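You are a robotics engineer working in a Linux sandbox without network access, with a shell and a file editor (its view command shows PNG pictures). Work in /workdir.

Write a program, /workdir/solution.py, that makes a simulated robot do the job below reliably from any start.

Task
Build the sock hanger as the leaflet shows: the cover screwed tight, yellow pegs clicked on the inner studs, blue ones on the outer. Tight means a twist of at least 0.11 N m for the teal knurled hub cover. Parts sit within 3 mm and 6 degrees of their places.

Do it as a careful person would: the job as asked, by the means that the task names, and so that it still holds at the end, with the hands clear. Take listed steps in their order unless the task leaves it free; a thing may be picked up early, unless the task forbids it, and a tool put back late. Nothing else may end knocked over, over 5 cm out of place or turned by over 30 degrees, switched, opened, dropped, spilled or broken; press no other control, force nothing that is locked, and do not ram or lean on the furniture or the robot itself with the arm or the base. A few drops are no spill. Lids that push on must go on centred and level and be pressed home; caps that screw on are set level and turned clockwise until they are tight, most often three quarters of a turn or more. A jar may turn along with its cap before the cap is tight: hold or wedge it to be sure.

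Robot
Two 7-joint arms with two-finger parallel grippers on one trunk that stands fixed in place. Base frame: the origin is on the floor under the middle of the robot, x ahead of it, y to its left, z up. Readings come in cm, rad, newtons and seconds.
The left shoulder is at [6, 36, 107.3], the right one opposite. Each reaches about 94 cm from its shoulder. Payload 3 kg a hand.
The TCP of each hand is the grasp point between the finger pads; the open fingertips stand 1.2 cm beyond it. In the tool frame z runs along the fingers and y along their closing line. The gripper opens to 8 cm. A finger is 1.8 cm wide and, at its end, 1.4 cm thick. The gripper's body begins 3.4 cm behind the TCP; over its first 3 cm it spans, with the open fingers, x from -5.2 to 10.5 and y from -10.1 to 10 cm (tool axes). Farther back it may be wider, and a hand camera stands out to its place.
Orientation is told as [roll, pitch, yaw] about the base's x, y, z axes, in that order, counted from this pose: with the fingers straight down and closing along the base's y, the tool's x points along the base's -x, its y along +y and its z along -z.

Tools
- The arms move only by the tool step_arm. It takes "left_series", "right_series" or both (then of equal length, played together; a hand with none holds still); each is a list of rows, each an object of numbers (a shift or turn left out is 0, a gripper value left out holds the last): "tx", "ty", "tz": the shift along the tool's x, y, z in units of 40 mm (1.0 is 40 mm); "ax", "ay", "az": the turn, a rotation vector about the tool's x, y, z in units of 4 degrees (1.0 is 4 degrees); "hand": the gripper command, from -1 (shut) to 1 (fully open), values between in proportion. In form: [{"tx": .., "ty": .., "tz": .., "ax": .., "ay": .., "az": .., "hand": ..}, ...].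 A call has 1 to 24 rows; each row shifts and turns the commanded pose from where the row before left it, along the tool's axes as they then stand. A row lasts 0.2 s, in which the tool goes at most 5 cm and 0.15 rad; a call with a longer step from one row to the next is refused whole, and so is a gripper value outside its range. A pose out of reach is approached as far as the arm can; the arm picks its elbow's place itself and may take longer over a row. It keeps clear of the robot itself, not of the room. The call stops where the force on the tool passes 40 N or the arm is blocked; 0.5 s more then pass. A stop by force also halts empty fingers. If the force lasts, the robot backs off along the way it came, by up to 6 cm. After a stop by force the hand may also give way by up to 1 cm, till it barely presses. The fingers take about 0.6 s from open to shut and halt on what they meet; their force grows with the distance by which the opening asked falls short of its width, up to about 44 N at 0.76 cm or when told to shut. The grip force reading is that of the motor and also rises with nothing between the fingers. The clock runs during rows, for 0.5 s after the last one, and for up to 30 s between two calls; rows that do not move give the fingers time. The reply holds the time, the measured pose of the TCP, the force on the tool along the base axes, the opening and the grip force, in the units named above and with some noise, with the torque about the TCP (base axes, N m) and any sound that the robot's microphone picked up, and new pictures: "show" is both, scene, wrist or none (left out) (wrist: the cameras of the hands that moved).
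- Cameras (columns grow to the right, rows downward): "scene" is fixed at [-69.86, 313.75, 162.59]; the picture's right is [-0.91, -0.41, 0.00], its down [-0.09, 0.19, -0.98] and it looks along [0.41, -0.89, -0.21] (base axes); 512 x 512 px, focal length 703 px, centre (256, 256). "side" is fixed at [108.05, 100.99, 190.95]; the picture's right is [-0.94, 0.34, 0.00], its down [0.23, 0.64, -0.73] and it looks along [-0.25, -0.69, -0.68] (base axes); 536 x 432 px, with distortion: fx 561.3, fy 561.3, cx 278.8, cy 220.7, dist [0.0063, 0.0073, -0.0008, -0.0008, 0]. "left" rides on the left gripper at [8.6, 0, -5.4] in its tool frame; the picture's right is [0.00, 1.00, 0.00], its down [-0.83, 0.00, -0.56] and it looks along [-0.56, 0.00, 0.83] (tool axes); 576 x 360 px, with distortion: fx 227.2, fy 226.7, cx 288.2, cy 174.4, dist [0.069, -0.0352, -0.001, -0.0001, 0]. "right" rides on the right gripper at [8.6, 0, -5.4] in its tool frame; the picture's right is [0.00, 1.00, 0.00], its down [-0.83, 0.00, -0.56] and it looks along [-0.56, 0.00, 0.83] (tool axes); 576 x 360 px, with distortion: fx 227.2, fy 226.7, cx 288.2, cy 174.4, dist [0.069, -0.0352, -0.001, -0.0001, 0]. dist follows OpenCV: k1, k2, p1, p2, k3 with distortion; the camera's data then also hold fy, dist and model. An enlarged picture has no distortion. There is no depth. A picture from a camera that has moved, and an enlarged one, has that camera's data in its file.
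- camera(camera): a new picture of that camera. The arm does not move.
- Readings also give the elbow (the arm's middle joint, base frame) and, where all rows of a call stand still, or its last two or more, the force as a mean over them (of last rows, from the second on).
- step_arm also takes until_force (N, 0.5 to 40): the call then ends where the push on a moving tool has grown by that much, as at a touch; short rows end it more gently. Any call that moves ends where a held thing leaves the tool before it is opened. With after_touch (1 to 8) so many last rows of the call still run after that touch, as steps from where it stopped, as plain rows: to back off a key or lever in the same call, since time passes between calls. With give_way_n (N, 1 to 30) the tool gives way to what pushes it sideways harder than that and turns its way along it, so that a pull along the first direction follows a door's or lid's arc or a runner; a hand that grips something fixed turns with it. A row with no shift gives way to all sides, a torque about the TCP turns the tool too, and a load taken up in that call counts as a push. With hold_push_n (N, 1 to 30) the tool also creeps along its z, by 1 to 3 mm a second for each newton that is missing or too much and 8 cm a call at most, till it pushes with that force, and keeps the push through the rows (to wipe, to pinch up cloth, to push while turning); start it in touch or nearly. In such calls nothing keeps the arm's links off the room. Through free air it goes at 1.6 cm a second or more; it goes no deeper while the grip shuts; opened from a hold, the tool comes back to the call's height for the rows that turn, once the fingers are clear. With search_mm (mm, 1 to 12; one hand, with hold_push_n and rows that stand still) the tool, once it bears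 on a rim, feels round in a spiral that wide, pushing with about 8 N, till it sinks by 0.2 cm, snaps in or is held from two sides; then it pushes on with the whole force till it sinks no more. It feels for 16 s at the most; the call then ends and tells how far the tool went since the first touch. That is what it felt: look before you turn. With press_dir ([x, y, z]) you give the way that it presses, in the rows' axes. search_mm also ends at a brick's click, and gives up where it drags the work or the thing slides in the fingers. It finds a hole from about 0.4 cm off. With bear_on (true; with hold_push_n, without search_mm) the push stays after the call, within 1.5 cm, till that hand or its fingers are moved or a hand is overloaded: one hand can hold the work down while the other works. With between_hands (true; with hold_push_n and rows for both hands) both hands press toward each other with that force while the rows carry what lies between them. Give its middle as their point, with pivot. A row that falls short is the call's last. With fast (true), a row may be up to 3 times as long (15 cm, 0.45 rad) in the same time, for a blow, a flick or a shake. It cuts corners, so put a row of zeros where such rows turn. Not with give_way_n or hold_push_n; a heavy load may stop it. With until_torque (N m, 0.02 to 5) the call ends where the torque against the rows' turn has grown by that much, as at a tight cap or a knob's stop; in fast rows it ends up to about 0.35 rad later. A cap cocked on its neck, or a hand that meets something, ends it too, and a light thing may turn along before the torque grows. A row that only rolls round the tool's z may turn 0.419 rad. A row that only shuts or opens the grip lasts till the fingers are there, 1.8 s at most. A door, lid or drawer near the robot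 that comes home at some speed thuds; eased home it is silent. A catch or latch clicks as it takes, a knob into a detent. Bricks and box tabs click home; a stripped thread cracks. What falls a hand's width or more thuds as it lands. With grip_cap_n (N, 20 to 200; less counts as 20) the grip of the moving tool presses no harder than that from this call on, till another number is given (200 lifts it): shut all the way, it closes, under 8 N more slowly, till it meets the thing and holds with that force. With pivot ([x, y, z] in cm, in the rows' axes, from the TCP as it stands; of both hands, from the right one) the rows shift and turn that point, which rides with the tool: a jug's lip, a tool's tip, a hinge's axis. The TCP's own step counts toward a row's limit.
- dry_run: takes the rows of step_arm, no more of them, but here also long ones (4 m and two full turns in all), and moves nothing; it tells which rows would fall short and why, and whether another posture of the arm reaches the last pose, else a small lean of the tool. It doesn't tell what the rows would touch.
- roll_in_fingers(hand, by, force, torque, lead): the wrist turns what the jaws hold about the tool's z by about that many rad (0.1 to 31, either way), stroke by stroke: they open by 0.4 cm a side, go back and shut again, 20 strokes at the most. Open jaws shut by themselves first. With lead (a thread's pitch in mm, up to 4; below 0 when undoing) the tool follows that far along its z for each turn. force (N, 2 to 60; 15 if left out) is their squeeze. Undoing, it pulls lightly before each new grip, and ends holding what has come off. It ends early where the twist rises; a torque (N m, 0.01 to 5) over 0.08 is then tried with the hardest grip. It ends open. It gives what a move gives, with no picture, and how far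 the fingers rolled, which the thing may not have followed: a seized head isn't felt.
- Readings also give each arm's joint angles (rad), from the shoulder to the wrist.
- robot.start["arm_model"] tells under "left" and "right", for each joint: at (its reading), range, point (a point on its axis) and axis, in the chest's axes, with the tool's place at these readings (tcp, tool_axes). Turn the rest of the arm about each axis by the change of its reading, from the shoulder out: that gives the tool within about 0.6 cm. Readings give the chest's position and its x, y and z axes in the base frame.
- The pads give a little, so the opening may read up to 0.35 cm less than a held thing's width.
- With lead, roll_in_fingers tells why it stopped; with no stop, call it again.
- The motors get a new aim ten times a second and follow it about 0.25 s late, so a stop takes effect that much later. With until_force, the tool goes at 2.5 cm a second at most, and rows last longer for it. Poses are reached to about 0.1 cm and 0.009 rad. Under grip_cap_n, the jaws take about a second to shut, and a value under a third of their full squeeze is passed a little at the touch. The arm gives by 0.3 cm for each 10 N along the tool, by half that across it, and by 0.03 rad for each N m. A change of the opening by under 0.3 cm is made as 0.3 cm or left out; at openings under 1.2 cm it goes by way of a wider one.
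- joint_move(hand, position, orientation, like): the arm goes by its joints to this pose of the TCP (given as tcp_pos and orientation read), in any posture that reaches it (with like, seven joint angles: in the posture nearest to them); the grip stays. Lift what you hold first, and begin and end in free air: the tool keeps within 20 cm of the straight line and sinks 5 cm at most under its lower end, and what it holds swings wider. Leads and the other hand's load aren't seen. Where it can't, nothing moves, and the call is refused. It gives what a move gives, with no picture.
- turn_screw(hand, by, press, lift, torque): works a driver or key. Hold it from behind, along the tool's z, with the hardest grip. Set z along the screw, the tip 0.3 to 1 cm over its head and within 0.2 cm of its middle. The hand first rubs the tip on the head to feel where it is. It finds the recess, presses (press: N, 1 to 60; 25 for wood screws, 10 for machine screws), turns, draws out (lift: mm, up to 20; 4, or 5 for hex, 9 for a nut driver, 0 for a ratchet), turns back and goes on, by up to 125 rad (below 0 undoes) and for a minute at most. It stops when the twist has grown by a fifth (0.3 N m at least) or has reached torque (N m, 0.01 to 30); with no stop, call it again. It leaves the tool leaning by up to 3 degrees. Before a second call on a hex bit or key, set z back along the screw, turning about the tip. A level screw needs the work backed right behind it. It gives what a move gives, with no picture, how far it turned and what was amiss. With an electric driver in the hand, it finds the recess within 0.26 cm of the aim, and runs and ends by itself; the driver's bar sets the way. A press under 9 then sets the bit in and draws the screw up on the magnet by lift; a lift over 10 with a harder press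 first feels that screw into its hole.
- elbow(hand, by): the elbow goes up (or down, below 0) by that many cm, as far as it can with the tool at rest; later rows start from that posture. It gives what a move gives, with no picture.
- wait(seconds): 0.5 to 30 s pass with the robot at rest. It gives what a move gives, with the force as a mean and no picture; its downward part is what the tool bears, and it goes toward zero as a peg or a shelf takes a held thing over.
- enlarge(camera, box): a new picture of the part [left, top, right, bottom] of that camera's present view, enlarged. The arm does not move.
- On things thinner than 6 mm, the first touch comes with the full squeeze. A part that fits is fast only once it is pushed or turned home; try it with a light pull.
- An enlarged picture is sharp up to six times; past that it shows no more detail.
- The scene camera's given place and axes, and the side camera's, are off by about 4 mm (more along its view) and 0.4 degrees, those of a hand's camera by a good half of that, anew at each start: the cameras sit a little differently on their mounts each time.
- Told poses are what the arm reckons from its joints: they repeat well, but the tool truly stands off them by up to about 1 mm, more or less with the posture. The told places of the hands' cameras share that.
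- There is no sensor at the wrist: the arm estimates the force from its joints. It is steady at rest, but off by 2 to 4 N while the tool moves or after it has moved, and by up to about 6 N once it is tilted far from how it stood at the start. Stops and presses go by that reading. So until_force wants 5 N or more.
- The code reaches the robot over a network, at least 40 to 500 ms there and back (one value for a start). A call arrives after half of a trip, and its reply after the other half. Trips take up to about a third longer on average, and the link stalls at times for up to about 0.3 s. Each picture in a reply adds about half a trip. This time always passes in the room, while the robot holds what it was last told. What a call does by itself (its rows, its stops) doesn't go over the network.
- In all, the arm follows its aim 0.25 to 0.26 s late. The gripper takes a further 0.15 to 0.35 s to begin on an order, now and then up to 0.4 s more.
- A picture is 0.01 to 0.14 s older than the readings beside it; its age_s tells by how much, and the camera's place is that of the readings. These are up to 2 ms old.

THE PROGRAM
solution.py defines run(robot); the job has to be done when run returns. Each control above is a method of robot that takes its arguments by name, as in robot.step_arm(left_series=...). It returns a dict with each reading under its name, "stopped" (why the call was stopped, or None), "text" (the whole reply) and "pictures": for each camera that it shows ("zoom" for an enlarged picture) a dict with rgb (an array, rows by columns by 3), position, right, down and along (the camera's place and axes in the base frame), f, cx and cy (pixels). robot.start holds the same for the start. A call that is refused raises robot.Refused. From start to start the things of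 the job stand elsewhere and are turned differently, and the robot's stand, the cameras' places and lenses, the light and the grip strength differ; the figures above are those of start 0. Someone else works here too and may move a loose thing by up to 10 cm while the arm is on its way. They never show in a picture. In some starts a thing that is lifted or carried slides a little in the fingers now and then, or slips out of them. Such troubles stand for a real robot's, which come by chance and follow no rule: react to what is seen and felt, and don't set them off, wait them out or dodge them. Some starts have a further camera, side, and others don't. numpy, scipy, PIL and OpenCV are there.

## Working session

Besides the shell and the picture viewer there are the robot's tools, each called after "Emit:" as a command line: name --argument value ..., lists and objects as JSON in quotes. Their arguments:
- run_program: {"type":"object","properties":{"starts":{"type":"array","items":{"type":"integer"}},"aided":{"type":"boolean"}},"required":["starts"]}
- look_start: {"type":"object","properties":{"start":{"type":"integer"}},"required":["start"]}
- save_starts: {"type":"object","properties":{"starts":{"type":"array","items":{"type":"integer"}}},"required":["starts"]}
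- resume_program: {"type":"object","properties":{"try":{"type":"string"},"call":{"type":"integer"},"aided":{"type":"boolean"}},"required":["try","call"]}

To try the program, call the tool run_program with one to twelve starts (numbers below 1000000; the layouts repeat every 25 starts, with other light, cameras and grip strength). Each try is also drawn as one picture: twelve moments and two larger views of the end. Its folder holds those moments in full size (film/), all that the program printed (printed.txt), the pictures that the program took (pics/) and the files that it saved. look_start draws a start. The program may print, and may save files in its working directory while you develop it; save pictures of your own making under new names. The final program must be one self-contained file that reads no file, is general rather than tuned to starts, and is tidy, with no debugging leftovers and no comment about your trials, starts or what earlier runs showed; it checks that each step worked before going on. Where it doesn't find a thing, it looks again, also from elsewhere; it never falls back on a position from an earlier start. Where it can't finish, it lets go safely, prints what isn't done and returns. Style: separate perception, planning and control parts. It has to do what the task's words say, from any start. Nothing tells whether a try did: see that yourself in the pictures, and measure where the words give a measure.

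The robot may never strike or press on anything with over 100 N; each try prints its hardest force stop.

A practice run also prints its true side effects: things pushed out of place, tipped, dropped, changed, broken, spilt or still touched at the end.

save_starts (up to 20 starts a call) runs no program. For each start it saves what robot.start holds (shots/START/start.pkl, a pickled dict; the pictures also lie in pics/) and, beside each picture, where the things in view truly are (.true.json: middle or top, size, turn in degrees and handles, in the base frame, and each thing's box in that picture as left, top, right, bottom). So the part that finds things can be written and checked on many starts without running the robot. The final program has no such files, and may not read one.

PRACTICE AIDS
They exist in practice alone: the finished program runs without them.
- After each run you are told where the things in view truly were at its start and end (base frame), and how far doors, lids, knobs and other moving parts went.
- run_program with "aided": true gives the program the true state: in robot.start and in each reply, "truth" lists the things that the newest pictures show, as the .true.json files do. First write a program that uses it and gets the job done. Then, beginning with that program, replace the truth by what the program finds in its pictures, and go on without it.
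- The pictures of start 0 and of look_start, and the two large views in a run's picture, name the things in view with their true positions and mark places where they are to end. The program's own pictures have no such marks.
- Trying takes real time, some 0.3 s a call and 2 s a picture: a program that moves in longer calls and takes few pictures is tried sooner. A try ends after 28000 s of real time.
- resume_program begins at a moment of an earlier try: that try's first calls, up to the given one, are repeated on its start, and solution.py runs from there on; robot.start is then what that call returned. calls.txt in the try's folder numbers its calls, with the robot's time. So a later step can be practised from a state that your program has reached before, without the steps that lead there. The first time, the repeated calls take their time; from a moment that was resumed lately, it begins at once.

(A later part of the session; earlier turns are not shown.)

```bash
cd /workdir && cat src/60_job.py
```

```text
# ============================================================================
# The job
# ============================================================================


class Assembly(Handler):
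    """The steps of the leaflet, each checked before the next one begins."""

    # So many steps may pass without a further part being fitted.
    PATIENCE = 45
    # Where to aim beside the seen place of a pin or stud, one try after the other.
    MISSES = ((0, 0, 0), (0, 0, 0), (0.15, 0, 0), (-0.15, 0, 0), (0, 0.15, 0), (0, -0.15, 0))
    # Strokes on the cover, as (angle, press, twist at which to stop). Long ones run it down till it is just short of
    # its seat and the firm one tightens it. The proving one must then drag the hub round on the table, which under
    # that press takes about twice the twist that is asked for.
    LONG, FIRM, PROVING, EASING = (5.1, 12.0, 0.7), (1.2, 24.0, 0.24), (0.3, 18.0, 0.7), (-0.6, 24.0, 0.7)
    RUN_DOWN = 2 * math.pi * THREAD_TURNS - 0.5
    SKEW_LIMIT = math.radians(1.3)

    def __init__(self, robot):
        super().__init__(robot)
        self.informed = self.sited = self.tight = self.inspected = False
        self.turned = 0.0

    def advance(self):
        """Does the next thing that is to be done."""
        bench = self.bench
        uncalibrated = [hand for hand in self.rig.hands if not hand.calibrated]
        colours = list(filter(bench.vacant, STUDS))
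        if not self.informed:
            return self.recover()
        if uncalibrated:
            self.informed = len(uncalibrated) > 1
            return self.calibrate(uncalibrated[-1])
        if bench.hunches:
            return self.examine(bench.hunches[0])
        if any(map(self.set_aside, bench.strays())):
            return None
        if not self.sited:
            return self.site_hub()
        if bench.vacant("arm"):
            return self.fit_arm()
        if bench.vacant("cover"):
            return self.fit_cover()
        if not self.tight:
            return self.run_down() if self.turned < self.RUN_DOWN else self.tighten()
        return self.fit_peg(colours[0]) if colours else self.inspect()

    def work(self):
        """Goes on till the hanger is built or nothing helps any more."""
        most, idle = 0, 0
        while self.undone() and idle < self.PATIENCE:
            try:
                self.advance()
            except Mishap as mishap:
                print(f"Looking the table over again: {mishap}.")
                self.informed, self.setbacks = False, self.setbacks + 1
                for hand in self.rig.hands:
                    hand.misgivings[hand.last_grip] += 1.5
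            done, idle = len(self.bench.filled) + self.tight, idle + 1
            if done > most:
                most, idle, self.setbacks = done, 0, 0
                for hand in self.rig.hands:
                    hand.misgivings.clear()

    def recover(self):
        """Frees the hands and finds out how everything lies."""
        for hand in self.rig.hands:
            if hand.load:
                self.unload(hand)
        self.take_stock()
        self.informed = True
        if site_cost(self.bench, self.rig.left.reach, self.rig.right.reach, self.bench.hub.pose, standing_room(self.bench)) == math.inf:
            self.sited = False

    def finish(self):
        """Lets go of anything that is still held and takes the hands away."""
        for hand in self.rig.hands:
            if hand.load:
                self.set_down(hand)
        for hand in sorted(self.rig.hands, key=lambda hand: abs(hand.position[1]), reverse=True):
            self.park(hand)

    def undone(self):
        names = {"arm": "arms", "cover": "cover", "yellow": "yellow pegs", "blue": "blue pegs"}
        items = [f"{name} ({len(self.bench.vacant(kind))} missing)" for kind, name in names.items() if self.bench.vacant(kind)]
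        return items + ["tightening the cover"] * (not self.tight) + ["the last check"] * (not self.inspected)

    # Getting at parts

    def take_part(self, kind):
        """Takes the loose part that is easiest to fit; returns the plan, or None if none can go straight to its place."""
        bench = self.bench
        if not bench.supply(kind):
            raise Mishap(f"no {kind} part is to be seen")
        return self.take(lambda: cheapest(plan_fitting(bench, self.fitter(kind), thing) for thing in bench.supply(kind)))

    def fetch(self, things):
        """Lays one of these things at a better place, or else moves what keeps the hands from it."""
        if not any(map(self.set_aside, things)) and not any(map(self.make_room, things)):
            raise Mishap("a part cannot be taken where it lies")

    def make_room(self, thing):
        bench = self.bench
        others = hindrances(bench, self.rig.hands, thing)
        if any(self.set_aside(other) for other in others if other is not bench.hub):
            return True
        if bench.hub not in others or not self.carry_hanger(plan_shelters(bench, thing)):
            return False
        self.sited = False
        if thing in bench.loose:
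            self.set_aside(thing)
        return True

    def check_seat(self, thing, spoke, view, sigma):
        """Marks a place as filled if the picture shows the part sitting in it."""
        fit = fit_pose(thing.shape, thing.pose, [view], sigma, blockers=self.bench.blockers(thing))
        distance, angle = gap(thing.pose, fit.pose)
        if fit.support < 0.45 or distance > (0.6 if thing.kind in STUDS else 0.3) or angle > 0.1:
            raise Mishap(f"the {thing.kind} part does not sit in its place")
        self.bench.filled.add((thing.kind, spoke))

    # Step 1: the hub

    def site_hub(self):
        """Puts the hub where both hands can work on it."""
        bench = self.bench
        site = plan_site(bench, self.rig.left.reach, self.rig.right.reach)
        if site is None:
            raise Mishap("there is no room for the hanger")
        bench.site, things = site, obstacles(bench, site)
        self.sited = not things and self.carry_hanger([(site, 0.0, None)])
        if not self.sited:
            self.fetch(things or bench.crowd())

    # Step 2: the arms

    def fit_arm(self):
        bench, hub = self.bench, self.bench.hub
        plan = self.take_part("arm")
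        if plan is None:
            return self.fetch(bench.crowd() or sorted(bench.supply("arm"), key=lambda arm: arm.middle[0]))
        hand, spoke = plan.hand, plan.spoke
        self.travel(hand, hand.tool_for(shifted(bench.seat("arm", spoke), z=1.35)))
        for miss in self.MISSES:
            self.locate(hub, hand.close_up(hub.corners, 0), self.locate_load(hand))
            if inverse(hand.load.held)[0, 3] < HUB_RADIUS - PIN_CIRCLE + FINGER_HALF + 0.05:
                raise Mishap("the arm is held too near its hole")
            if self.drop_on_pin(hand, bench.seat("arm", spoke) @ frame(miss)):
                break
        else:
            raise Mishap("the arm does not go onto its pin")
        self.let_go(hand, 4)
        arm = Thing("arm", bench.seat("arm", spoke))
        view = hand.close_up(np.vstack([hub.corners, arm.corners]), 0)
        self.locate(hub, view, placed([arm]))
        return self.check_seat(Thing("arm", bench.seat("arm", spoke)), spoke, view, (0.3, 0.3, 0.3, 0.02, 0.05, 0.05))

    def drop_on_pin(self, hand, seat):
        """Lowers the held arm onto its pin; if it stays on top, lifts it again and says so."""
        hand.settle(shifted(seat, z=1.1))
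        start = hand.load_pose[2, 3] - seat[2, 3]
        hand.nudge(z=0.55 - start, step=1)
        self.check_grip(hand)
        if hand.load_pose[2, 3] - seat[2, 3] > 0.76:
            hand.nudge(z=0.8, step=1)
            return False
        hand.nudge(z=-0.52, step=0.3)
        return True

    # Step 3: the cover

    def wound_back(self, hand, height, angle):
        """The tool's pose over the hub, with the wrist wound back for a clockwise turn by that angle."""
        point = self.bench.hub.pose[:3, 3] + (height + KNOB_HOLD) * UP
        return tool_pose(point, hand.reach.middle_yaw(point) + max(angle / 2, 1.5))

    def fit_cover(self):
        bench, hub = self.bench, self.bench.hub
        plan = self.take_part("cover")
        if plan is None:
            return self.fetch(bench.supply("cover"))
        hand = plan.hand
        tool = self.wound_back(hand, 5.3, self.LONG[0])
        self.travel(hand, shifted(tool, *(5 * heading(tool_angles(tool)[0]))))
        self.locate(hub, hand.close_up(hub.corners, 0), self.locate_load(hand))
        top = flat_frame(*hub.pose[:3, 3] + (POST_TOP + 0.3) * UP, yaw_of(hand.load_pose))
        hand.move(hand.tool_for(shifted(top, z=1)))
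        hand.settle(top)
        hand.nudge(z=THREAD_START - 0.15 - (hand.load_pose[2, 3] - hub.pose[2, 3]), step=0.4)
        self.check_grip(hand)
        if hand.load_pose[2, 3] - hub.pose[2, 3] > THREAD_START + 0.35:
            hand.nudge(z=2)
            raise Mishap("the cover does not go onto the post")
        bench.filled.add(("cover", 0))
        self.turned, self.tight = 0.0, False
        return self.run_down()

    def turn_cover(self, *strokes):
        """Turns the cover in one grip while pressing down, which holds the hub fast on the table."""
        hand = self.fitter("cover")
        if not hand.load:
            self.travel(hand, self.wound_back(hand, THREAD_START + 2.2, strokes[0][0]), knob_grip(0).opening)
            cover = self.locate_cover(hand.close_up(self.bench.hub.corners, 0.5))
            self.close_on(hand, cover, knob_grip(tool_angles(hand.pose)[0]))
        for stroke in strokes:
            hand.screw(*stroke)
        self.check_grip(hand)
        self.let_go(hand, 1.2)

    def run_down(self):
        angle = min(self.LONG[0], self.RUN_DOWN + 0.01 - self.turned)
        self.turn_cover((angle, *self.LONG[1:]))
        self.turned += angle

    def straighten(self, spoke):
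        """Pinches an arm that lies askew in its channel, which turns it straight."""
        plan = plan_straightening(self.bench, self.rig.hands, spoke)
        if plan and self.approach(plan):
            plan.thing.pose = plan.thing.pose @ flat_frame(0, 0, 0, -self.bench.skews[spoke])
            self.close_on(plan.hand, plan.thing, plan.grip)
            self.let_go(plan.hand)
            self.bench.skews[spoke] = 0.0

    def drive_home(self):
        """Turns the cover till the hub is seen to have turned along."""
        for _ in range(16):
            before = yaw_of(self.bench.hub.pose)
            self.turn_cover(self.FIRM, self.PROVING)
            self.overview()
            if wrap(before - yaw_of(self.bench.hub.pose)) > self.PROVING[0] / 2:
                return
        raise Mishap("the cover does not get tight")

    def tighten(self):
        """Straightens the arms and clamps them with the cover; eases it and begins again while they lie askew."""
        bench = self.bench
        if bench.crowd():
            return self.fetch(bench.crowd())
        self.overview()
        for attempt in range(3):
            if attempt:
                self.turn_cover(self.EASING)
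                self.overview()
            for spoke in bench.askew(0.7 * self.SKEW_LIMIT):
                self.straighten(spoke)
            self.drive_home()
            if not bench.askew(self.SKEW_LIMIT):
                break
        self.tight = True
        return None

    # Steps 4 and 5: the pegs

    def fit_peg(self, colour):
        bench, hand = self.bench, self.fitter(colour)
        plan = self.take_part(colour)
        if plan is None:
            pose = plan_turn(bench, hand, colour)
            if pose is None or not self.carry_hanger([(pose, 0.0, None)]):
                self.fetch(bench.crowd() or bench.supply(colour))
            return
        arm = Thing("arm", bench.seat("arm", plan.spoke))
        on_arm, under_arm = inverse(arm.pose) @ plan.goal, inverse(arm.pose) @ bench.hub.pose
        self.travel(hand, hand.tool_for(shifted(plan.goal, z=2.2)))
        for miss in self.MISSES:
            around = apply(arm.pose @ on_arm, box(-3.5, 3.5, -1, 1, -ARM_SIDE, 0))
            self.locate(arm, hand.close_up(around), self.locate_load(hand))
            bench.hub.pose = arm.pose @ under_arm
            if self.snap_on(hand, arm.pose @ on_arm @ frame(miss)):
                break
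        else:
            raise Mishap("the peg does not click onto its stud")
        self.let_go(hand)
        peg = Thing(colour, arm.pose @ on_arm)
        self.check_seat(peg, plan.spoke, hand.close_up(peg.corners, 1.0), (0.3, 0.3, 0.3, 0.05, 0.05, 0.1))

    def snap_on(self, hand, seat):
        """Presses the held peg onto its stud till it clicks; if it does not, lifts it again and says so."""
        hand.settle(shifted(seat, z=1.2))
        aim = hand.load_pose[2, 3] - seat[2, 3]
        for depth in np.arange(-0.35, -1.4, -0.15):
            hand.nudge(z=depth - aim, step=0.25)
            aim, clicked = depth, self.rig.heard("snap")
            if clicked or hand.push > 26:
                break
        hand.nudge(z=hand.load_pose[2, 3] - seat[2, 3] - aim)
        self.check_grip(hand)
        if not clicked:
            hand.move(hand.tool_for(shifted(seat, z=2.2)), step=1)
        return clicked

    # The last check

    def inspect(self):
        """Looks the whole hanger over; what does not show in its place counts as not fitted."""
        self.take_stock()
        self.inspected = not any(map(self.bench.vacant, FIT_GRIPS))


def run(robot):
    job = Assembly(robot)
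    try:
        job.work()
    finally:
        job.finish()
        print(f"Not done: {', '.join(job.undone())}." if job.undone() else "The sock hanger is built.")
```

```bash
cd /workdir && cat src/30_view.py src/35_fit.py
```

```text
# ============================================================================
# Perception
# ============================================================================

GAMMA = 2.0


def even_tones(light):
    """Light on a scale on which edges in shadow count as much as bright ones."""
    return 22 * np.sqrt(255 * light ** (1 / GAMMA) + 8.0)


class View:
    """One picture with its camera; `mount` corrects the told place and axes of the camera."""

    def __init__(self, picture, mount=np.zeros(6), blockers=()):
        self.rgb = np.ascontiguousarray(picture["rgb"])
        self.told = frame(picture["position"], np.array([picture[k] for k in ("right", "down", "along")]).T)
        self.focal = np.array([picture["f"], picture.get("fy", picture["f"])], float)
        self.centre = np.array([picture["cx"], picture["cy"]], float) - 0.5
        self.dist = np.array(picture["dist"], float) if "dist" in picture else None
        self.size = np.array(self.rgb.shape[1::-1])
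        self.blockers = list(blockers)
        self.light = cv2.GaussianBlur((self.rgb.astype(np.float32) / 255) ** GAMMA, (0, 0), 0.8)
        self.remount(mount)

    def remount(self, mount):
        self.pose = self.told @ twist_frame(mount)
        self.position = self.pose[:3, 3]

    def tints(self):
        """The same picture in pure colours, free of shading and shadows."""
        view, tones = copy.copy(self), self.light ** (1 / GAMMA) + 0.02
        view.light = (1.5 * tones / tones.sum(2, keepdims=True)) ** GAMMA
        return view

    def local(self, points):
        return (points - self.position) @ self.pose[:3, :3]

    def project(self, points):
        local = self.local(np.asarray(points, float))
        depth = np.maximum(local[..., 2], 0.5)
        x, y = local[..., 0] / depth, local[..., 1] / depth
        if self.dist is not None:
            k1, k2, p1, p2, k3 = self.dist
            r2 = np.minimum(x * x + y * y, 2.4)
            gain = 1 + r2 * (k1 + r2 * (k2 + r2 * k3))
            x, y = (x * gain + 2 * p1 * x * y + p2 * (r2 + 2 * x * x),
                    y * gain + p1 * (r2 + 2 * y * y) + 2 * p2 * x * y)
        return np.stack([x, y], -1) * self.focal + self.centre

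    def covers(self, points, border=4):
        pixels = self.project(points)
        return (self.local(points)[..., 2] > 1) & ((pixels > border) & (pixels < self.size - 1 - border)).all(-1)

    def scale(self, point):
        """Pixels per cm at that point."""
        return self.focal[0] / max(self.local(np.asarray(point, float))[2], 1.0)

    def sample(self, pixels, image=None):
        """Colours at an (n, m, 2) array of pixels."""
        pixels = pixels.astype(np.float32)
        return cv2.remap(self.light if image is None else image, pixels[..., 0], pixels[..., 1],
                         cv2.INTER_LINEAR, borderMode=cv2.BORDER_REPLICATE)


def edge_normals(view, pose, points, tangents):
    """Pixels of own-frame points, and the unit vectors across and along their edges."""
    pixels = view.project(apply(pose, points))
    along = view.project(apply(pose, points + 0.01 * tangents)) - pixels
    along /= np.linalg.norm(along, axis=1, keepdims=True) + 1e-9
    return pixels, along[:, ::-1] * (1, -1), along


def find_edges(view, pixels, across, along, reach):
    """For each pixel the offset to the best image edge within reach, and that edge's strength."""
    span = int(math.ceil(reach * 1.5)) + 4
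    steps = np.arange(-span, span + 1)
    line = pixels[:, None] + steps[None, :, None] * across[:, None]
    light = sum(view.sample(line + k * along[:, None]) for k in (-2.5, -1.25, 0, 1.25, 2.5)) / 5
    rows = np.arange(len(pixels))
    strength, slope = (np.linalg.norm(p[:, 2:] - p[:, :-2], axis=2) / 2 for p in (even_tones(light), light))
    middle = strength[:, 2:-2]
    peak = (middle >= strength[:, 1:-3]) & (middle >= strength[:, 3:-1])
    merit = np.where(peak, middle, 0) * np.exp(-(steps[3:-3] / reach) ** 2)
    best = merit.argmax(1) + 2
    found = np.where(merit.max(1) > 0, strength[rows, best], 0.0)
    best += slope[rows[:, None], best[:, None] + (-1, 0, 1)].argmax(1) - 1
    left, middle, right = (slope[rows, best + k] for k in (-1, 0, 1))
    fine = np.clip(0.5 * (left - right) / np.minimum(left - 2 * middle + right, -1e-7), -0.5, 0.5)
    return steps[best + 1] + fine, found


class Fit:
    """A fitted pose; `support` is the share of the part's visible edges that the picture confirms."""

    def __init__(self, pose, support, count):
        self.pose, self.support, self.count = pose, support, count


ON_TABLE = (2.0, 2.0, 0.03, 0.0, 0.0, 0.3)
ROUND = (2.0, 2.0, 0.03, 0.0, 0.0, 0.0)
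STAGES = (0.3, 0.2, 0.12, 0.07, 0.04, 0.03)


def match_edges(shape, pose, view, reach, blockers=()):
    """Own-frame edge points with their pixels, normals, offsets to the image edges and weights."""
    points, tangents = shape.trace(view, pose, blockers, spacing=4.0)[2:]
    if len(points) == 0:
        return None
    pixels, across, along = edge_normals(view, pose, points, tangents)
    reach = max(reach * view.scale(apply(pose, points.mean(0))), 1.6)
    offset, strength = find_edges(view, pixels, across, along, reach)
    return points, pixels, across, offset, np.clip((strength - 1.5) / 6, 0, 1), reach


def robust_step(slopes, offsets, weights, widths, drift, sigma):
    """The parameter step that best explains the offsets, under a Gaussian prior."""
    step = np.zeros(len(sigma))
    for _ in range(5):
        weight = weights / (1 + ((offsets - slopes @ step) / widths) ** 2) ** 2 / (20 + 10 * widths ** 2)
        step = np.linalg.solve(slopes.T @ (slopes * weight[:, None]) + np.diag(sigma ** -2.0),
                               slopes.T @ (weight * offsets) - drift / sigma ** 2)
    return step


def fit_pose(shape, start, views, sigma=ON_TABLE, stages=STAGES, blockers=(), basis=np.eye(4)):
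    """Refines a pose on image edges; sigma is the freedom along and about the axes of a basis in the part's frame."""
    sigma = np.array(sigma, float)
    free = np.flatnonzero(sigma)
    twist = np.zeros(6)

    def moved(change):
        return start @ basis @ twist_frame(change) @ inverse(basis)

    for reach in stages:
        rows = []
        for view in views:
            found = match_edges(shape, moved(twist), view, reach, blockers)
            if found:
                points, pixels, across, offset, weight, width = found
                slopes = [((view.project(apply(moved(twist + 1e-4 * np.eye(6)[k]), points)) - pixels) * across).sum(1)
                          for k in free]
                rows.append((np.array(slopes).T / 1e-4, offset, weight, np.full(len(offset), 0.5 * width)))
        if not rows:
            return Fit(start, 0.0, 0)
        twist[free] += robust_step(*map(np.concatenate, zip(*rows)), twist[free], sigma[free])
    return rate_pose(shape, moved(twist), views, blockers)


def rate_pose(shape, pose, views, blockers=()):
    hits = []
    for view in views:
        found = match_edges(shape, pose, view, 0.12, blockers)
        if found:
            hits.append(found[4] * (np.abs(found[3]) < max(0.4 * found[5], 1.0)))
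    hits = np.concatenate(hits) if hits else np.zeros(0)
    return Fit(pose, float(hits.mean()) if len(hits) else 0.0, len(hits))


def edge_scores(shape, start, view, changes, step, blockers):
    """How well the picture's edges bear out the part at each of some small changes of its pose."""
    points, tangents = shape.trace(view, start, blockers, spacing=6.0)[2:]
    if len(points) < 10:
        return np.zeros(len(changes))
    pick = np.linspace(0, len(points) - 1, min(len(points), 300)).astype(int)
    points, tangents = points[pick], tangents[pick]
    across = edge_normals(view, start, points, tangents)[1].astype(np.float32)
    blur = max(0.5 * step * view.scale(apply(start, points.mean(0))), 0.7)
    image = cv2.GaussianBlur(even_tones(view.light), (0, 0), blur)
    slope_u, slope_v = (cv2.Sobel(image, cv2.CV_32F, a, b) * (blur / 8) for a, b in ((1, 0), (0, 1)))
    scores = []
    for poses in np.array_split(start @ changes, 1 + len(changes) // 500):
        pixels = view.project(points @ poses[:, :3, :3].transpose(0, 2, 1) + poses[:, None, :3, 3])
        du, dv = view.sample(pixels, slope_u), view.sample(pixels, slope_v)
        square = np.linalg.norm(du * across[:, :1] + dv * across[:, 1:], axis=2)
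        skew = np.linalg.norm(du * across[:, 1:] - dv * across[:, :1], axis=2)
        scores.append((np.maximum(square - skew, 0) / (square + 10)).mean(1))
    return np.concatenate(scores)


def search_pose(shape, start, views, spans, step, blockers=(), basis=np.eye(4), lever=5.0):
    """The best pose on a grid round the start; spans are half widths along and about the axes of the basis."""
    twists = grid(*(np.linspace(-span, span, 2 * math.ceil(span * (1 if k < 3 else lever) / step) + 1)
                    for k, span in enumerate(spans)))
    changes = basis @ np.array([twist_frame(twist) for twist in twists]) @ inverse(basis)
    scores = sum(edge_scores(shape, start, view, changes, step, blockers) for view in views)
    return start @ changes[(scores - 1e-6 * np.abs(twists).sum(1)).argmax()]


def fit_mount(shape, poses, views, mount):
    """The camera's error on its mount, and the part's pose, from several views of one resting part."""
    count = len(views)
    sigma = np.array([0.3] * 3 + [0.004] * 3 + [3.0, 3.0, 3.0, 0.5] + [0.03] * (3 * count))
    start = poses[0]
    state = np.concatenate([mount, np.zeros(4 + 3 * count)])

    def arrange(values, k):
        views[k].remount(values[:6])
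        return shifted(start @ flat_frame(*values[6:10]), *values[10 + 3 * k:13 + 3 * k])

    for stage, reach in enumerate((0.06, 0.08, 0.06, 0.04, 0.03, 0.03)):
        rows = []
        for k, view in enumerate(views):
            pose = arrange(state, k)
            points, pixels, across, offset, weight, width = match_edges(shape, pose if stage else poses[k], view, reach)
            target = pixels + offset[:, None] * across
            pixels = view.project(apply(pose, points))
            slopes = []
            for nudge in 1e-4 * np.eye(len(state)):
                nudged = apply(arrange(state + nudge, k), points)
                slopes.append(((view.project(nudged) - pixels) * across).sum(1) / 1e-4)
            rows.append((np.array(slopes).T, ((target - pixels) * across).sum(1), weight,
                         np.full(len(offset), 0.5 * width if stage else 15.0)))
        state += robust_step(*map(np.concatenate, zip(*rows)), state, sigma)
    for view in views:
        view.remount(state[:6])
    return state[:6], start @ flat_frame(*state[6:10])
```

```bash
cd /workdir && cat src/40_survey.py
```

```text
HUES = {"wood": (12, 34, 0.5), "yellow": (36, 62, 0.5), "teal": (168, 203, 0.25), "blue": (208, 245, 0.4)}

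# Maps of the table top: rows run along x, columns along y.
MAP_CORNER, MAP_CELL, MAP_SIZE = np.array([42.0, -62.0]), 0.2, (320, 620)
MAP_POINTS = MAP_CORNER + MAP_CELL * np.indices(MAP_SIZE).transpose(1, 2, 0)


def map_value(layer, points):
    cells = np.clip(((points[..., :2] - MAP_CORNER) / MAP_CELL).round().astype(int), 0, np.array(MAP_SIZE) - 1)
    return layer[cells[..., 0], cells[..., 1]]


def map_paint(layer, outline, value):
    cv2.fillConvexPoly(layer, ((outline - MAP_CORNER) / MAP_CELL).round().astype(np.int32)[:, ::-1], value)


def map_level(z, stride=1):
    points = MAP_POINTS[::stride, ::stride]
    return np.dstack([points, np.full(points.shape[:2], z)])


def map_peak(layer):
    return MAP_POINTS[np.unravel_index(layer.argmax(), layer.shape)]


def map_disc(diameter):
    return cv2.getStructuringElement(cv2.MORPH_ELLIPSE, (int(diameter / MAP_CELL) | 1,) * 2)


def map_blobs(mask):
    """The points of each connected patch, the largest first."""
    count, labels = cv2.connectedComponents(mask.astype(np.uint8))
    return sorted((MAP_POINTS[labels == k] for k in range(1, count)), key=len, reverse=True)


def silhouette(view, things, margin):
    """The pixels that (shape, pose) pairs cover, widened by `margin` pixels."""
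    mask = np.zeros(view.rgb.shape[:2], np.uint8)
    for shape, pose in things:
        for piece in shape.pieces:
            points = apply(pose, piece)
            points = points[view.local(points)[:, 2] > 0.5]
            if len(points) > 2:
                cv2.fillConvexPoly(mask, cv2.convexHull(view.project(points).round().astype(np.int32)), 1)
    return cv2.dilate(mask, np.ones((2 * margin + 1,) * 2, np.uint8)) > 0


def colour_layers(view):
    """Pictures of where each of the parts' colours shows, balanced on the grey of the table."""
    rgb = 255 * view.light ** (1 / GAMMA)
    pale = np.ptp(rgb, axis=2) < 0.3 * rgb.max(2)
    grey = np.median(rgb[pale & (rgb.max(2) > 35)], axis=0) if pale.mean() > 0.1 else np.full(3, 90.0)
    hue, saturation, value = cv2.split(cv2.cvtColor((rgb / grey).astype(np.float32), cv2.COLOR_RGB2HSV))
    layers = {name: (hue > low) & (hue < high) & (saturation > least) & (value > 0.15)
              for name, (low, high, least) in HUES.items()}
    layers["grey"] = (saturation < 0.13) & (value > 0.4)
    layers["white"] = np.log(np.clip((rgb / grey).min(2), 0.6, 4.0))
    layers["open"] = ~silhouette(view, view.blockers, 6)
    return {name: layer.astype(np.float32) for name, layer in layers.items()}


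def pale_layer(layers, scale):
    """Where something as narrow as an arm is lighter than its surroundings; `scale` is in pixels per cm."""
    kernel = np.ones((int(3.4 * scale) | 1,) * 2, np.uint8)
    return (cv2.morphologyEx(layers["white"], cv2.MORPH_TOPHAT, kernel) > 0.25).astype(np.float32)


class Evidence:
    """What pictures say for and against a part of one kind at any point, the known things set apart."""

    def __init__(self, views, layers, kind, known, spot):
        self.views, self.depths = views, []
        alike = [thing for thing in known if COLOURS[thing.kind] == COLOURS[kind]]
        others = [thing for thing in known if thing not in alike and thing.kind != "board"]
        for view, layer in zip(views, layers):
            margin = math.ceil(0.3 * view.focal[0] / np.linalg.norm(view.position - spot))
            taken = silhouette(view, placed(alike), margin)
            shown = (layer[COLOURS[kind]] > 0.5) & ~taken
            disc = cv2.getStructuringElement(cv2.MORPH_ELLIPSE, (4 * margin + 1,) * 2)
            shown = cv2.morphologyEx(shown.astype(np.uint8), cv2.MORPH_CLOSE, disc) > 0
            moot = (taken | silhouette(view, placed(others), 1)) & ~shown
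            inside, outside = (cv2.distanceTransform(mask.astype(np.uint8), cv2.DIST_L2, 5)
                               for mask in (shown | moot, ~shown))
            self.depths.append((inside - outside) * (layer["open"] * ~moot))

    def at(self, points):
        """For each picture: how deep (cm) each of an (n, m) array of points lies within the part's colour."""
        return np.array([np.clip(view.sample(view.project(points), depth) * view.local(points)[..., 2] / view.focal[0],
                                 -0.5, 0.6) * view.covers(points) for view, depth in zip(self.views, self.depths)])


class Survey:
    """Pictures from above, merged into maps of the table top."""

    def __init__(self, views, table=None):
        self.views = views
        self.layers = [colour_layers(view) for view in views]
        self.table = self.measure_table() if table is None else table
        for view, layers in zip(views, self.layers):
            layers["pale"] = pale_layer(layers, view.focal[0] / (view.position[2] - self.table))
        self.top = self.find_top()
        self.backdrop = self.find_backdrop()
        inside = np.zeros(MAP_SIZE, np.uint8)
        map_paint(inside, self.top + (-6, 0), 1)
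        self.field = (inside > 0) & (self.backdrop == 0)

    def stack(self, name, z, stride=1):
        """One layer of every picture laid on the level z, and where each picture shows that level."""
        points = map_level(z, stride)
        values, seen = [], []
        for view, layers in zip(self.views, self.layers):
            pixels = view.project(points)
            values.append(view.sample(pixels, layers[name]))
            seen.append(view.sample(pixels, layers["open"]) * view.covers(points))
        return np.array(values), np.array(seen, np.float32)

    def merged(self, name, height):
        """The layer at a height over the table; pictures from straight above count most."""
        values, seen = self.stack(name, self.table + height)
        for weight, view in zip(seen, self.views):
            slant = ((MAP_POINTS - view.position[:2]) ** 2).sum(2) / (view.position[2] - self.table) ** 2
            weight /= (1 + slant) ** 4
        return (values * seen).sum(0) / (seen.sum(0) + 1e-6)

    def share(self, name, bodies):
        """For each row of points the share that shows the colour, over all pictures that hold it."""
        shown, seen = 0.0, 1e-6
        for view, layers in zip(self.views, self.layers):
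            pixels = view.project(bodies)
            weight = view.sample(pixels, layers["open"]) * view.covers(bodies)
            shown, seen = shown + (view.sample(pixels, layers[name]) * weight).sum(1), seen + weight.sum(1)
        return shown / seen

    def nearest_views(self, point, count=2):
        views = [view for view in self.views if view.covers(point, 30)]
        return sorted(views, key=lambda view: np.linalg.norm(view.position - point))[:count]

    def measure_table(self):
        """The level at which the teal parts of all pictures fall on each other."""
        def agreement(z):
            values, seen = self.stack("teal", z + 0.7, stride=2)
            shared = (values * seen).sum(0)
            return (shared ** 2 - ((values * seen) ** 2).sum(0)).sum() / ((shared * (seen.sum(0) - 1)).sum() + 1)

        coarse = max(np.arange(62.0, 88.0), key=agreement)
        return max(coarse + np.arange(-0.8, 0.9, 0.2), key=agreement)

    def find_top(self):
        """The outline of the table top: its near edge, and as far as its grey goes to both sides."""
        grey = self.merged("grey", 0)
        ys = np.arange(-45.0, 45.0, 0.5)

        def contrast(edge):
            line = np.stack([edge[0] + edge[1] * ys, ys], 1)
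            return sum(np.sign(d) * map_value(grey, line + (d, 0)).mean() for d in (-2.0, -1.0, -0.3, 0.3, 1.0, 2.0))

        x, slope = max(itertools.product(np.arange(45.0, 66.0, 0.2), np.arange(-0.12, 0.121, 0.01)), key=contrast)
        rows = (MAP_POINTS[:, 0, 0] > x + 3) & (MAP_POINTS[:, 0, 0] < x + 25)
        ys = MAP_POINTS[0, grey[rows].mean(0) > 0.6, 1]
        far = MAP_POINTS[-1, 0, 0]
        return hull_of([(x + slope * y + ahead, y) for y in (ys.min(), ys.max()) for ahead in (0, far - x)])

    def find_backdrop(self):
        """Heights of what stands along the far side, taken as a steep ramp: the white leaflet, and all beyond reach."""
        white = cv2.morphologyEx(np.clip(self.merged("white", 0), 0, 0.45), cv2.MORPH_CLOSE, map_disc(4.0))
        beyond = np.cumsum(white[::-1] - 0.24, axis=0)[::-1]
        ys, far = MAP_POINTS[0, :, 1], MAP_POINTS[-1, 0, 0]
        mask, best = (MAP_POINTS[..., 0] > far - 3).astype(np.uint8), (0.0, None)
        for x, slope in itertools.product(np.arange(85.0, far, 0.3), np.arange(-0.5, 0.51, 0.02)):
            foot = np.stack([x + slope * ys, ys], 1)
            sums = np.cumsum(map_value(beyond, foot))
            last = (sums - np.minimum.accumulate(sums)).argmax()
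            first = sums[:last + 1].argmin()
            if sums[last] - sums[first] > best[0]:
                best = (sums[last] - sums[first], foot[[first, last]])
        if best[0]:
            map_paint(mask, hull_of(np.vstack([best[1], best[1] + ((20, -8), (20, 8))])), 1)
        return np.minimum(1.5 * MAP_CELL * cv2.distanceTransform(cv2.dilate(mask, map_disc(2.0)), cv2.DIST_L2, 5), 30)

    def teal(self):
        return (self.merged("teal", 0.6) * self.field).astype(np.float32)

    def hub(self):
        """The pose of the teal disc that has a hook, or None."""
        teal = cv2.GaussianBlur(self.teal(), (0, 0), 1.0)
        discs = cv2.filter2D(teal, -1, map_disc(2 * HUB_RADIUS) / map_disc(2 * HUB_RADIUS).sum(dtype=np.float32))
        inner = discs > 0.8 * cv2.dilate(discs, map_disc(8.0))
        centres = MAP_POINTS[::2, ::2][(inner & (discs > 0.45))[::2, ::2]]
        line = np.vstack([np.linspace(a, b, 2 + int(math.dist(a, b)))[1:] for a, b in zip(HOOK_LINE, HOOK_LINE[1:])])
        side = np.cross(np.gradient(line, axis=0), UP)
        side *= 1.1 / np.linalg.norm(side, axis=1, keepdims=True)
        best = (0.25, None)
        for yaw in np.radians(np.arange(0, 360, 2.0)) if len(centres) else ():
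            on, left, right = (map_value(teal, centres[:, None] + apply(flat_frame(0, 0, 0, yaw), points)[:, :2])
                               for points in (line, line + side, line - side))
            score = (on - np.maximum(left, right)).mean(1) * map_value(discs, centres)
            if score.max() > best[0]:
                best = (score.max(), flat_frame(*centres[score.argmax()], self.table, yaw))
        return best[1]

    def cover(self, hub):
        """The pose that the loose cover has if it lies flat; it is taken to lie on the hub if no other teal shows."""
        teal = self.teal()
        disc = map_disc(2 * COVER_RADIUS) / map_disc(2 * COVER_RADIUS).sum(dtype=np.float32)
        beside = teal * (np.linalg.norm(MAP_POINTS - hub[:2, 3], axis=2) > HUB_RADIUS + 0.5)
        whole, extra = (cv2.filter2D(layer, -1, disc) for layer in (teal, beside))
        centre = map_peak(whole + 0.5 * extra - (extra < 0.08) * (1 + 0.02 * np.linalg.norm(MAP_POINTS - hub[:2, 3], axis=2))
                          - (whole < 0.6) * 2)
        pose = flat_frame(*centre, self.table, 0)
        return fit_pose(COVER, pose, self.nearest_views(pose[:3, 3]), ROUND).pose

    def bars(self, count, spared=()):
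        """Up to `count` white bars of an arm's size, as arm poses; `spared` outlines are left out."""
        white = self.merged("white", 1.2)
        ridge = np.clip(cv2.morphologyEx(white, cv2.MORPH_TOPHAT, map_disc(3.4)) / 0.45, 0, 1).astype(np.float32)
        ridge *= self.field
        for outline in spared:
            map_paint(ridge, outline, 0)
        offsets = (np.indices((75, 75)).transpose(1, 2, 0) - 37) * MAP_CELL
        angles = np.radians(np.arange(0, 180, 3.0))
        scores = []
        for angle in angles:
            along, across = np.abs(offsets @ heading(angle)), np.abs(offsets @ heading(angle + math.pi / 2))
            core, flank = (along < 6.9) & (across < 0.6), (along < 6.9) & (across > 1.1) & (across < 1.7)
            scores.append(cv2.filter2D(ridge, -1, (core / core.sum() - 0.7 * flank / flank.sum()).astype(np.float32)))
        scores, bars = np.array(scores), []
        while scores.max() > 0.45 and len(bars) < count:
            k, *cell = np.unravel_index(scores.argmax(), scores.shape)
            middle, angle = MAP_POINTS[tuple(cell)], angles[k]
            offset = MAP_POINTS - middle
            taken = (np.abs(offset @ heading(angle)) < 9) & (np.abs(offset @ heading(angle + math.pi / 2)) < 1.2)
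            for j in np.flatnonzero(np.abs(wrap(angles - angle, math.pi)) < 0.35):
                scores[j][taken] = 0
            if depth_in(self.top, middle) > -1:
                bars.append(self.arm_on_bar(white, middle, angle))
        return bars

    def arm_on_bar(self, white, middle, angle):
        """The arm's pose, its hole being the darker of the bar's two ends."""
        poses = [flat_frame(*middle, self.table, angle + turn) @ frame((-ARM_MIDDLE, 0, 0)) for turn in (0, math.pi)]
        pose = fit_pose(ARM, poses[0], self.nearest_views(np.append(middle, self.table)), basis=frame((ARM_MIDDLE, 0, 0))).pose
        poses = [pose, pose @ flat_frame(2 * ARM_MIDDLE, 0, 0, math.pi)]
        hole = [(x, y, 0) for x in (-0.2, 0, 0.2) for y in (-0.15, 0.15)]
        return min(poses, key=lambda pose: map_value(white, apply(pose, hole)).mean())

    def board(self):
        """The pose of the wooden board that the pegs stand on, or None."""
        values, seen = self.stack("wood", self.table + BOARD_TOP)
        wood = cv2.morphologyEx(((values * seen).max(0) > 0.6).astype(np.uint8), cv2.MORPH_OPEN, map_disc(0.8))
        for points in map_blobs(cv2.morphologyEx(wood * self.field, cv2.MORPH_CLOSE, map_disc(2.4))):
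            centre, size, angle = cv2.minAreaRect(points.astype(np.float32))
            if min(size) > 1.5 * BOARD_HALF[1] and max(size) < 2.6 * BOARD_HALF[0]:
                pose = flat_frame(*centre, self.table, math.radians(angle + 90 * (size[0] < size[1])))
                views = self.nearest_views(pose[:3, 3])
                pose = fit_pose(BOARD, pose, [view.tints() for view in views], stages=(0.6,) + STAGES).pose
                return fit_pose(BOARD, pose, views, stages=STAGES[1:]).pose
        return None

    def showing(self, thing):
        """The share of an arm, a peg or the cover that shows its colour at or close to its place."""
        if thing.kind == "arm":
            body = grid(np.arange(0.8, ARM_END, 1.0), (-0.2, 0.2), [0.9])
        elif thing.kind == "cover":
            body = ring(COVER_RADIUS - 0.5, 0.2)
        else:
            body = grid((-0.45, 0.45), (-0.3, 0.3), (2.4, 3.0, 4.2, 5.0, 5.8))
        shifts = grid(np.arange(-0.6, 0.7, 0.2), np.arange(-0.6, 0.7, 0.2), [0.0])
        return self.share(COLOURS[thing.kind], shifts[:, None] + apply(thing.pose, body)).max()

    def standing_peg(self, pose):
        """The peg that stands near this pose, or None."""
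        peg = max((Thing(colour, pose) for colour in STUDS), key=self.showing)
        return peg if self.showing(peg) > 0.68 else None

    def patches(self, colour, count, known):
        """Up to `count` places on the table where a peg's colour shows that the known things do not account for."""
        evidence = Evidence(self.views, self.layers, colour, known, np.append(self.views[0].position[:2], self.table))
        score = np.max([evidence.at(map_level(self.table + z, 2)).sum(0) for z in (0.7, 1.4, 2.2, 3.0, 4.4)], axis=0)
        score = cv2.GaussianBlur(np.maximum(score, 0) * self.field[::2, ::2], (0, 0), 1.0)
        points, poses = MAP_POINTS[::2, ::2], []
        while score.max() > 0.15 and len(poses) < count:
            near = np.linalg.norm(points - points[np.unravel_index(score.argmax(), score.shape)], axis=2) < PEG_TOP - 1
            poses.append(flat_frame(*np.average(points[near], axis=0, weights=score[near]), self.table, 0))
            score[near] = 0
        return poses


class Scan:
    """Close pictures from several sides of a part that may lie anyhow."""

    def __init__(self, views, hunch, known, table):
        self.views, self.hunch, self.known, self.table = views, hunch, known, table
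        self.blockers = placed(thing for thing in known if thing.kind != "board"
                               and np.linalg.norm(thing.middle - hunch.middle) < 18)

    def spine(self):
        """The line of the part's length that accounts for most of its colour in the pictures, as a frame."""
        spot = np.append(self.hunch.middle[:2], self.table)
        layers = [colour_layers(view) for view in self.views]
        for view, layer in zip(self.views, layers):
            layer["pale"] = pale_layer(layer, view.scale(spot))
        evidence = Evidence(self.views, layers, self.hunch.kind, self.known, spot)
        line = np.linspace(-1, 1, 11)[:, None] * (SPINES[self.hunch.kind][1] - 0.3, 0, 0)
        pitches = np.arange(0, 0.35, 0.1) if self.hunch.kind == "arm" else np.linspace(0, math.pi / 2, 11)
        centres = spot + grid(np.arange(-3.6, 3.7, 0.3), np.arange(-3.6, 3.7, 0.3), np.arange(0.6, 5.0, 0.3))
        centres = centres[np.argsort(-evidence.at(centres[:, None] + line[3:8] * 0.2).mean((0, 2)))[:300]]
        rays = np.array([(spot - view.position) / math.dist(spot, view.position) for view in self.views])
        best = (-np.inf, None)
        for yaw, pitch in itertools.product(np.radians(np.arange(0, 360, 5)), pitches):
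            axes = rotation((0, 0, yaw)) @ rotation((0, pitch, 0))
            points = centres[:, None] + line @ axes.T
            lengths = np.linalg.norm(np.cross(rays, axes[:, 0]), axis=1) + 0.2
            score = lengths @ evidence.at(points).mean(2) - np.maximum(self.table + 0.45 - points[:, -1, 2], 0)
            if score.max() > best[0]:
                best = (score.max(), frame(centres[score.argmax()], axes))
        return best[1]

    def refine(self, pose):
        """Searches and fits a long part near a pose."""
        shape, own = self.hunch.shape, SPINES[self.hunch.kind][0]
        lever = SPINES[self.hunch.kind][1]
        sigma = (0.6, 0.4, 0.4, 0.3, 0.1, 0.1)
        for spans in ((1.0, 0.4, 0.4, 0, 0, 0), (0, 0.2, 0.4, 0, 0.6 / lever, 0.4 / lever)):
            pose = search_pose(shape, pose, self.views, spans, 0.2, self.blockers, own, lever)
        pose = fit_pose(shape, pose, self.views, sigma, (0.35, 0.25, 0.15), self.blockers, own).pose
        pose = search_pose(shape, pose, self.views, (1.5, 0.15, 0.15, 0.15, 0, 0), 0.15, self.blockers, own, lever=1)
        return fit_pose(shape, pose, self.views, sigma, STAGES[1:], self.blockers, own)

    def fit_long_part(self):
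        """Tries both ways round and every roll about the spine, and goes on from the best fits."""
        own, spine = SPINES[self.hunch.kind][0], self.spine()
        rolls = np.radians(np.arange(-90, 91 if self.hunch.kind == "arm" else 90, 30))
        fits = [self.refine(spine @ flat_frame(0, 0, 0, turn) @ roll_frame(roll) @ inverse(own))
                for turn, roll in itertools.product((0, math.pi), rolls)]
        for _ in range(2):
            fits += [self.refine(fit.pose) for fit in sorted(fits, key=lambda fit: -fit.support)[:2]]
        return fits

    def fit_cover(self):
        """Tries the heights at which it can lie."""
        for height in (0.0, 0.5, 1.0, 1.5, 2.0):
            pose = flat_frame(*self.hunch.pose[:2, 3], self.table + height, 0)
            pose = search_pose(COVER, pose, self.views, (2.4, 2.4, 0, 0, 0, 0), 0.3, self.blockers)
            yield fit_pose(COVER, pose, self.views, (1, 1, 1, 0.2, 0.2, 0), (0.6, 0.45) + STAGES, self.blockers)

    def fit(self):
        """The fit that the pictures confirm best."""
        return max(self.fit_cover() if self.hunch.kind == "cover" else self.fit_long_part(), key=lambda fit: fit.support)
```

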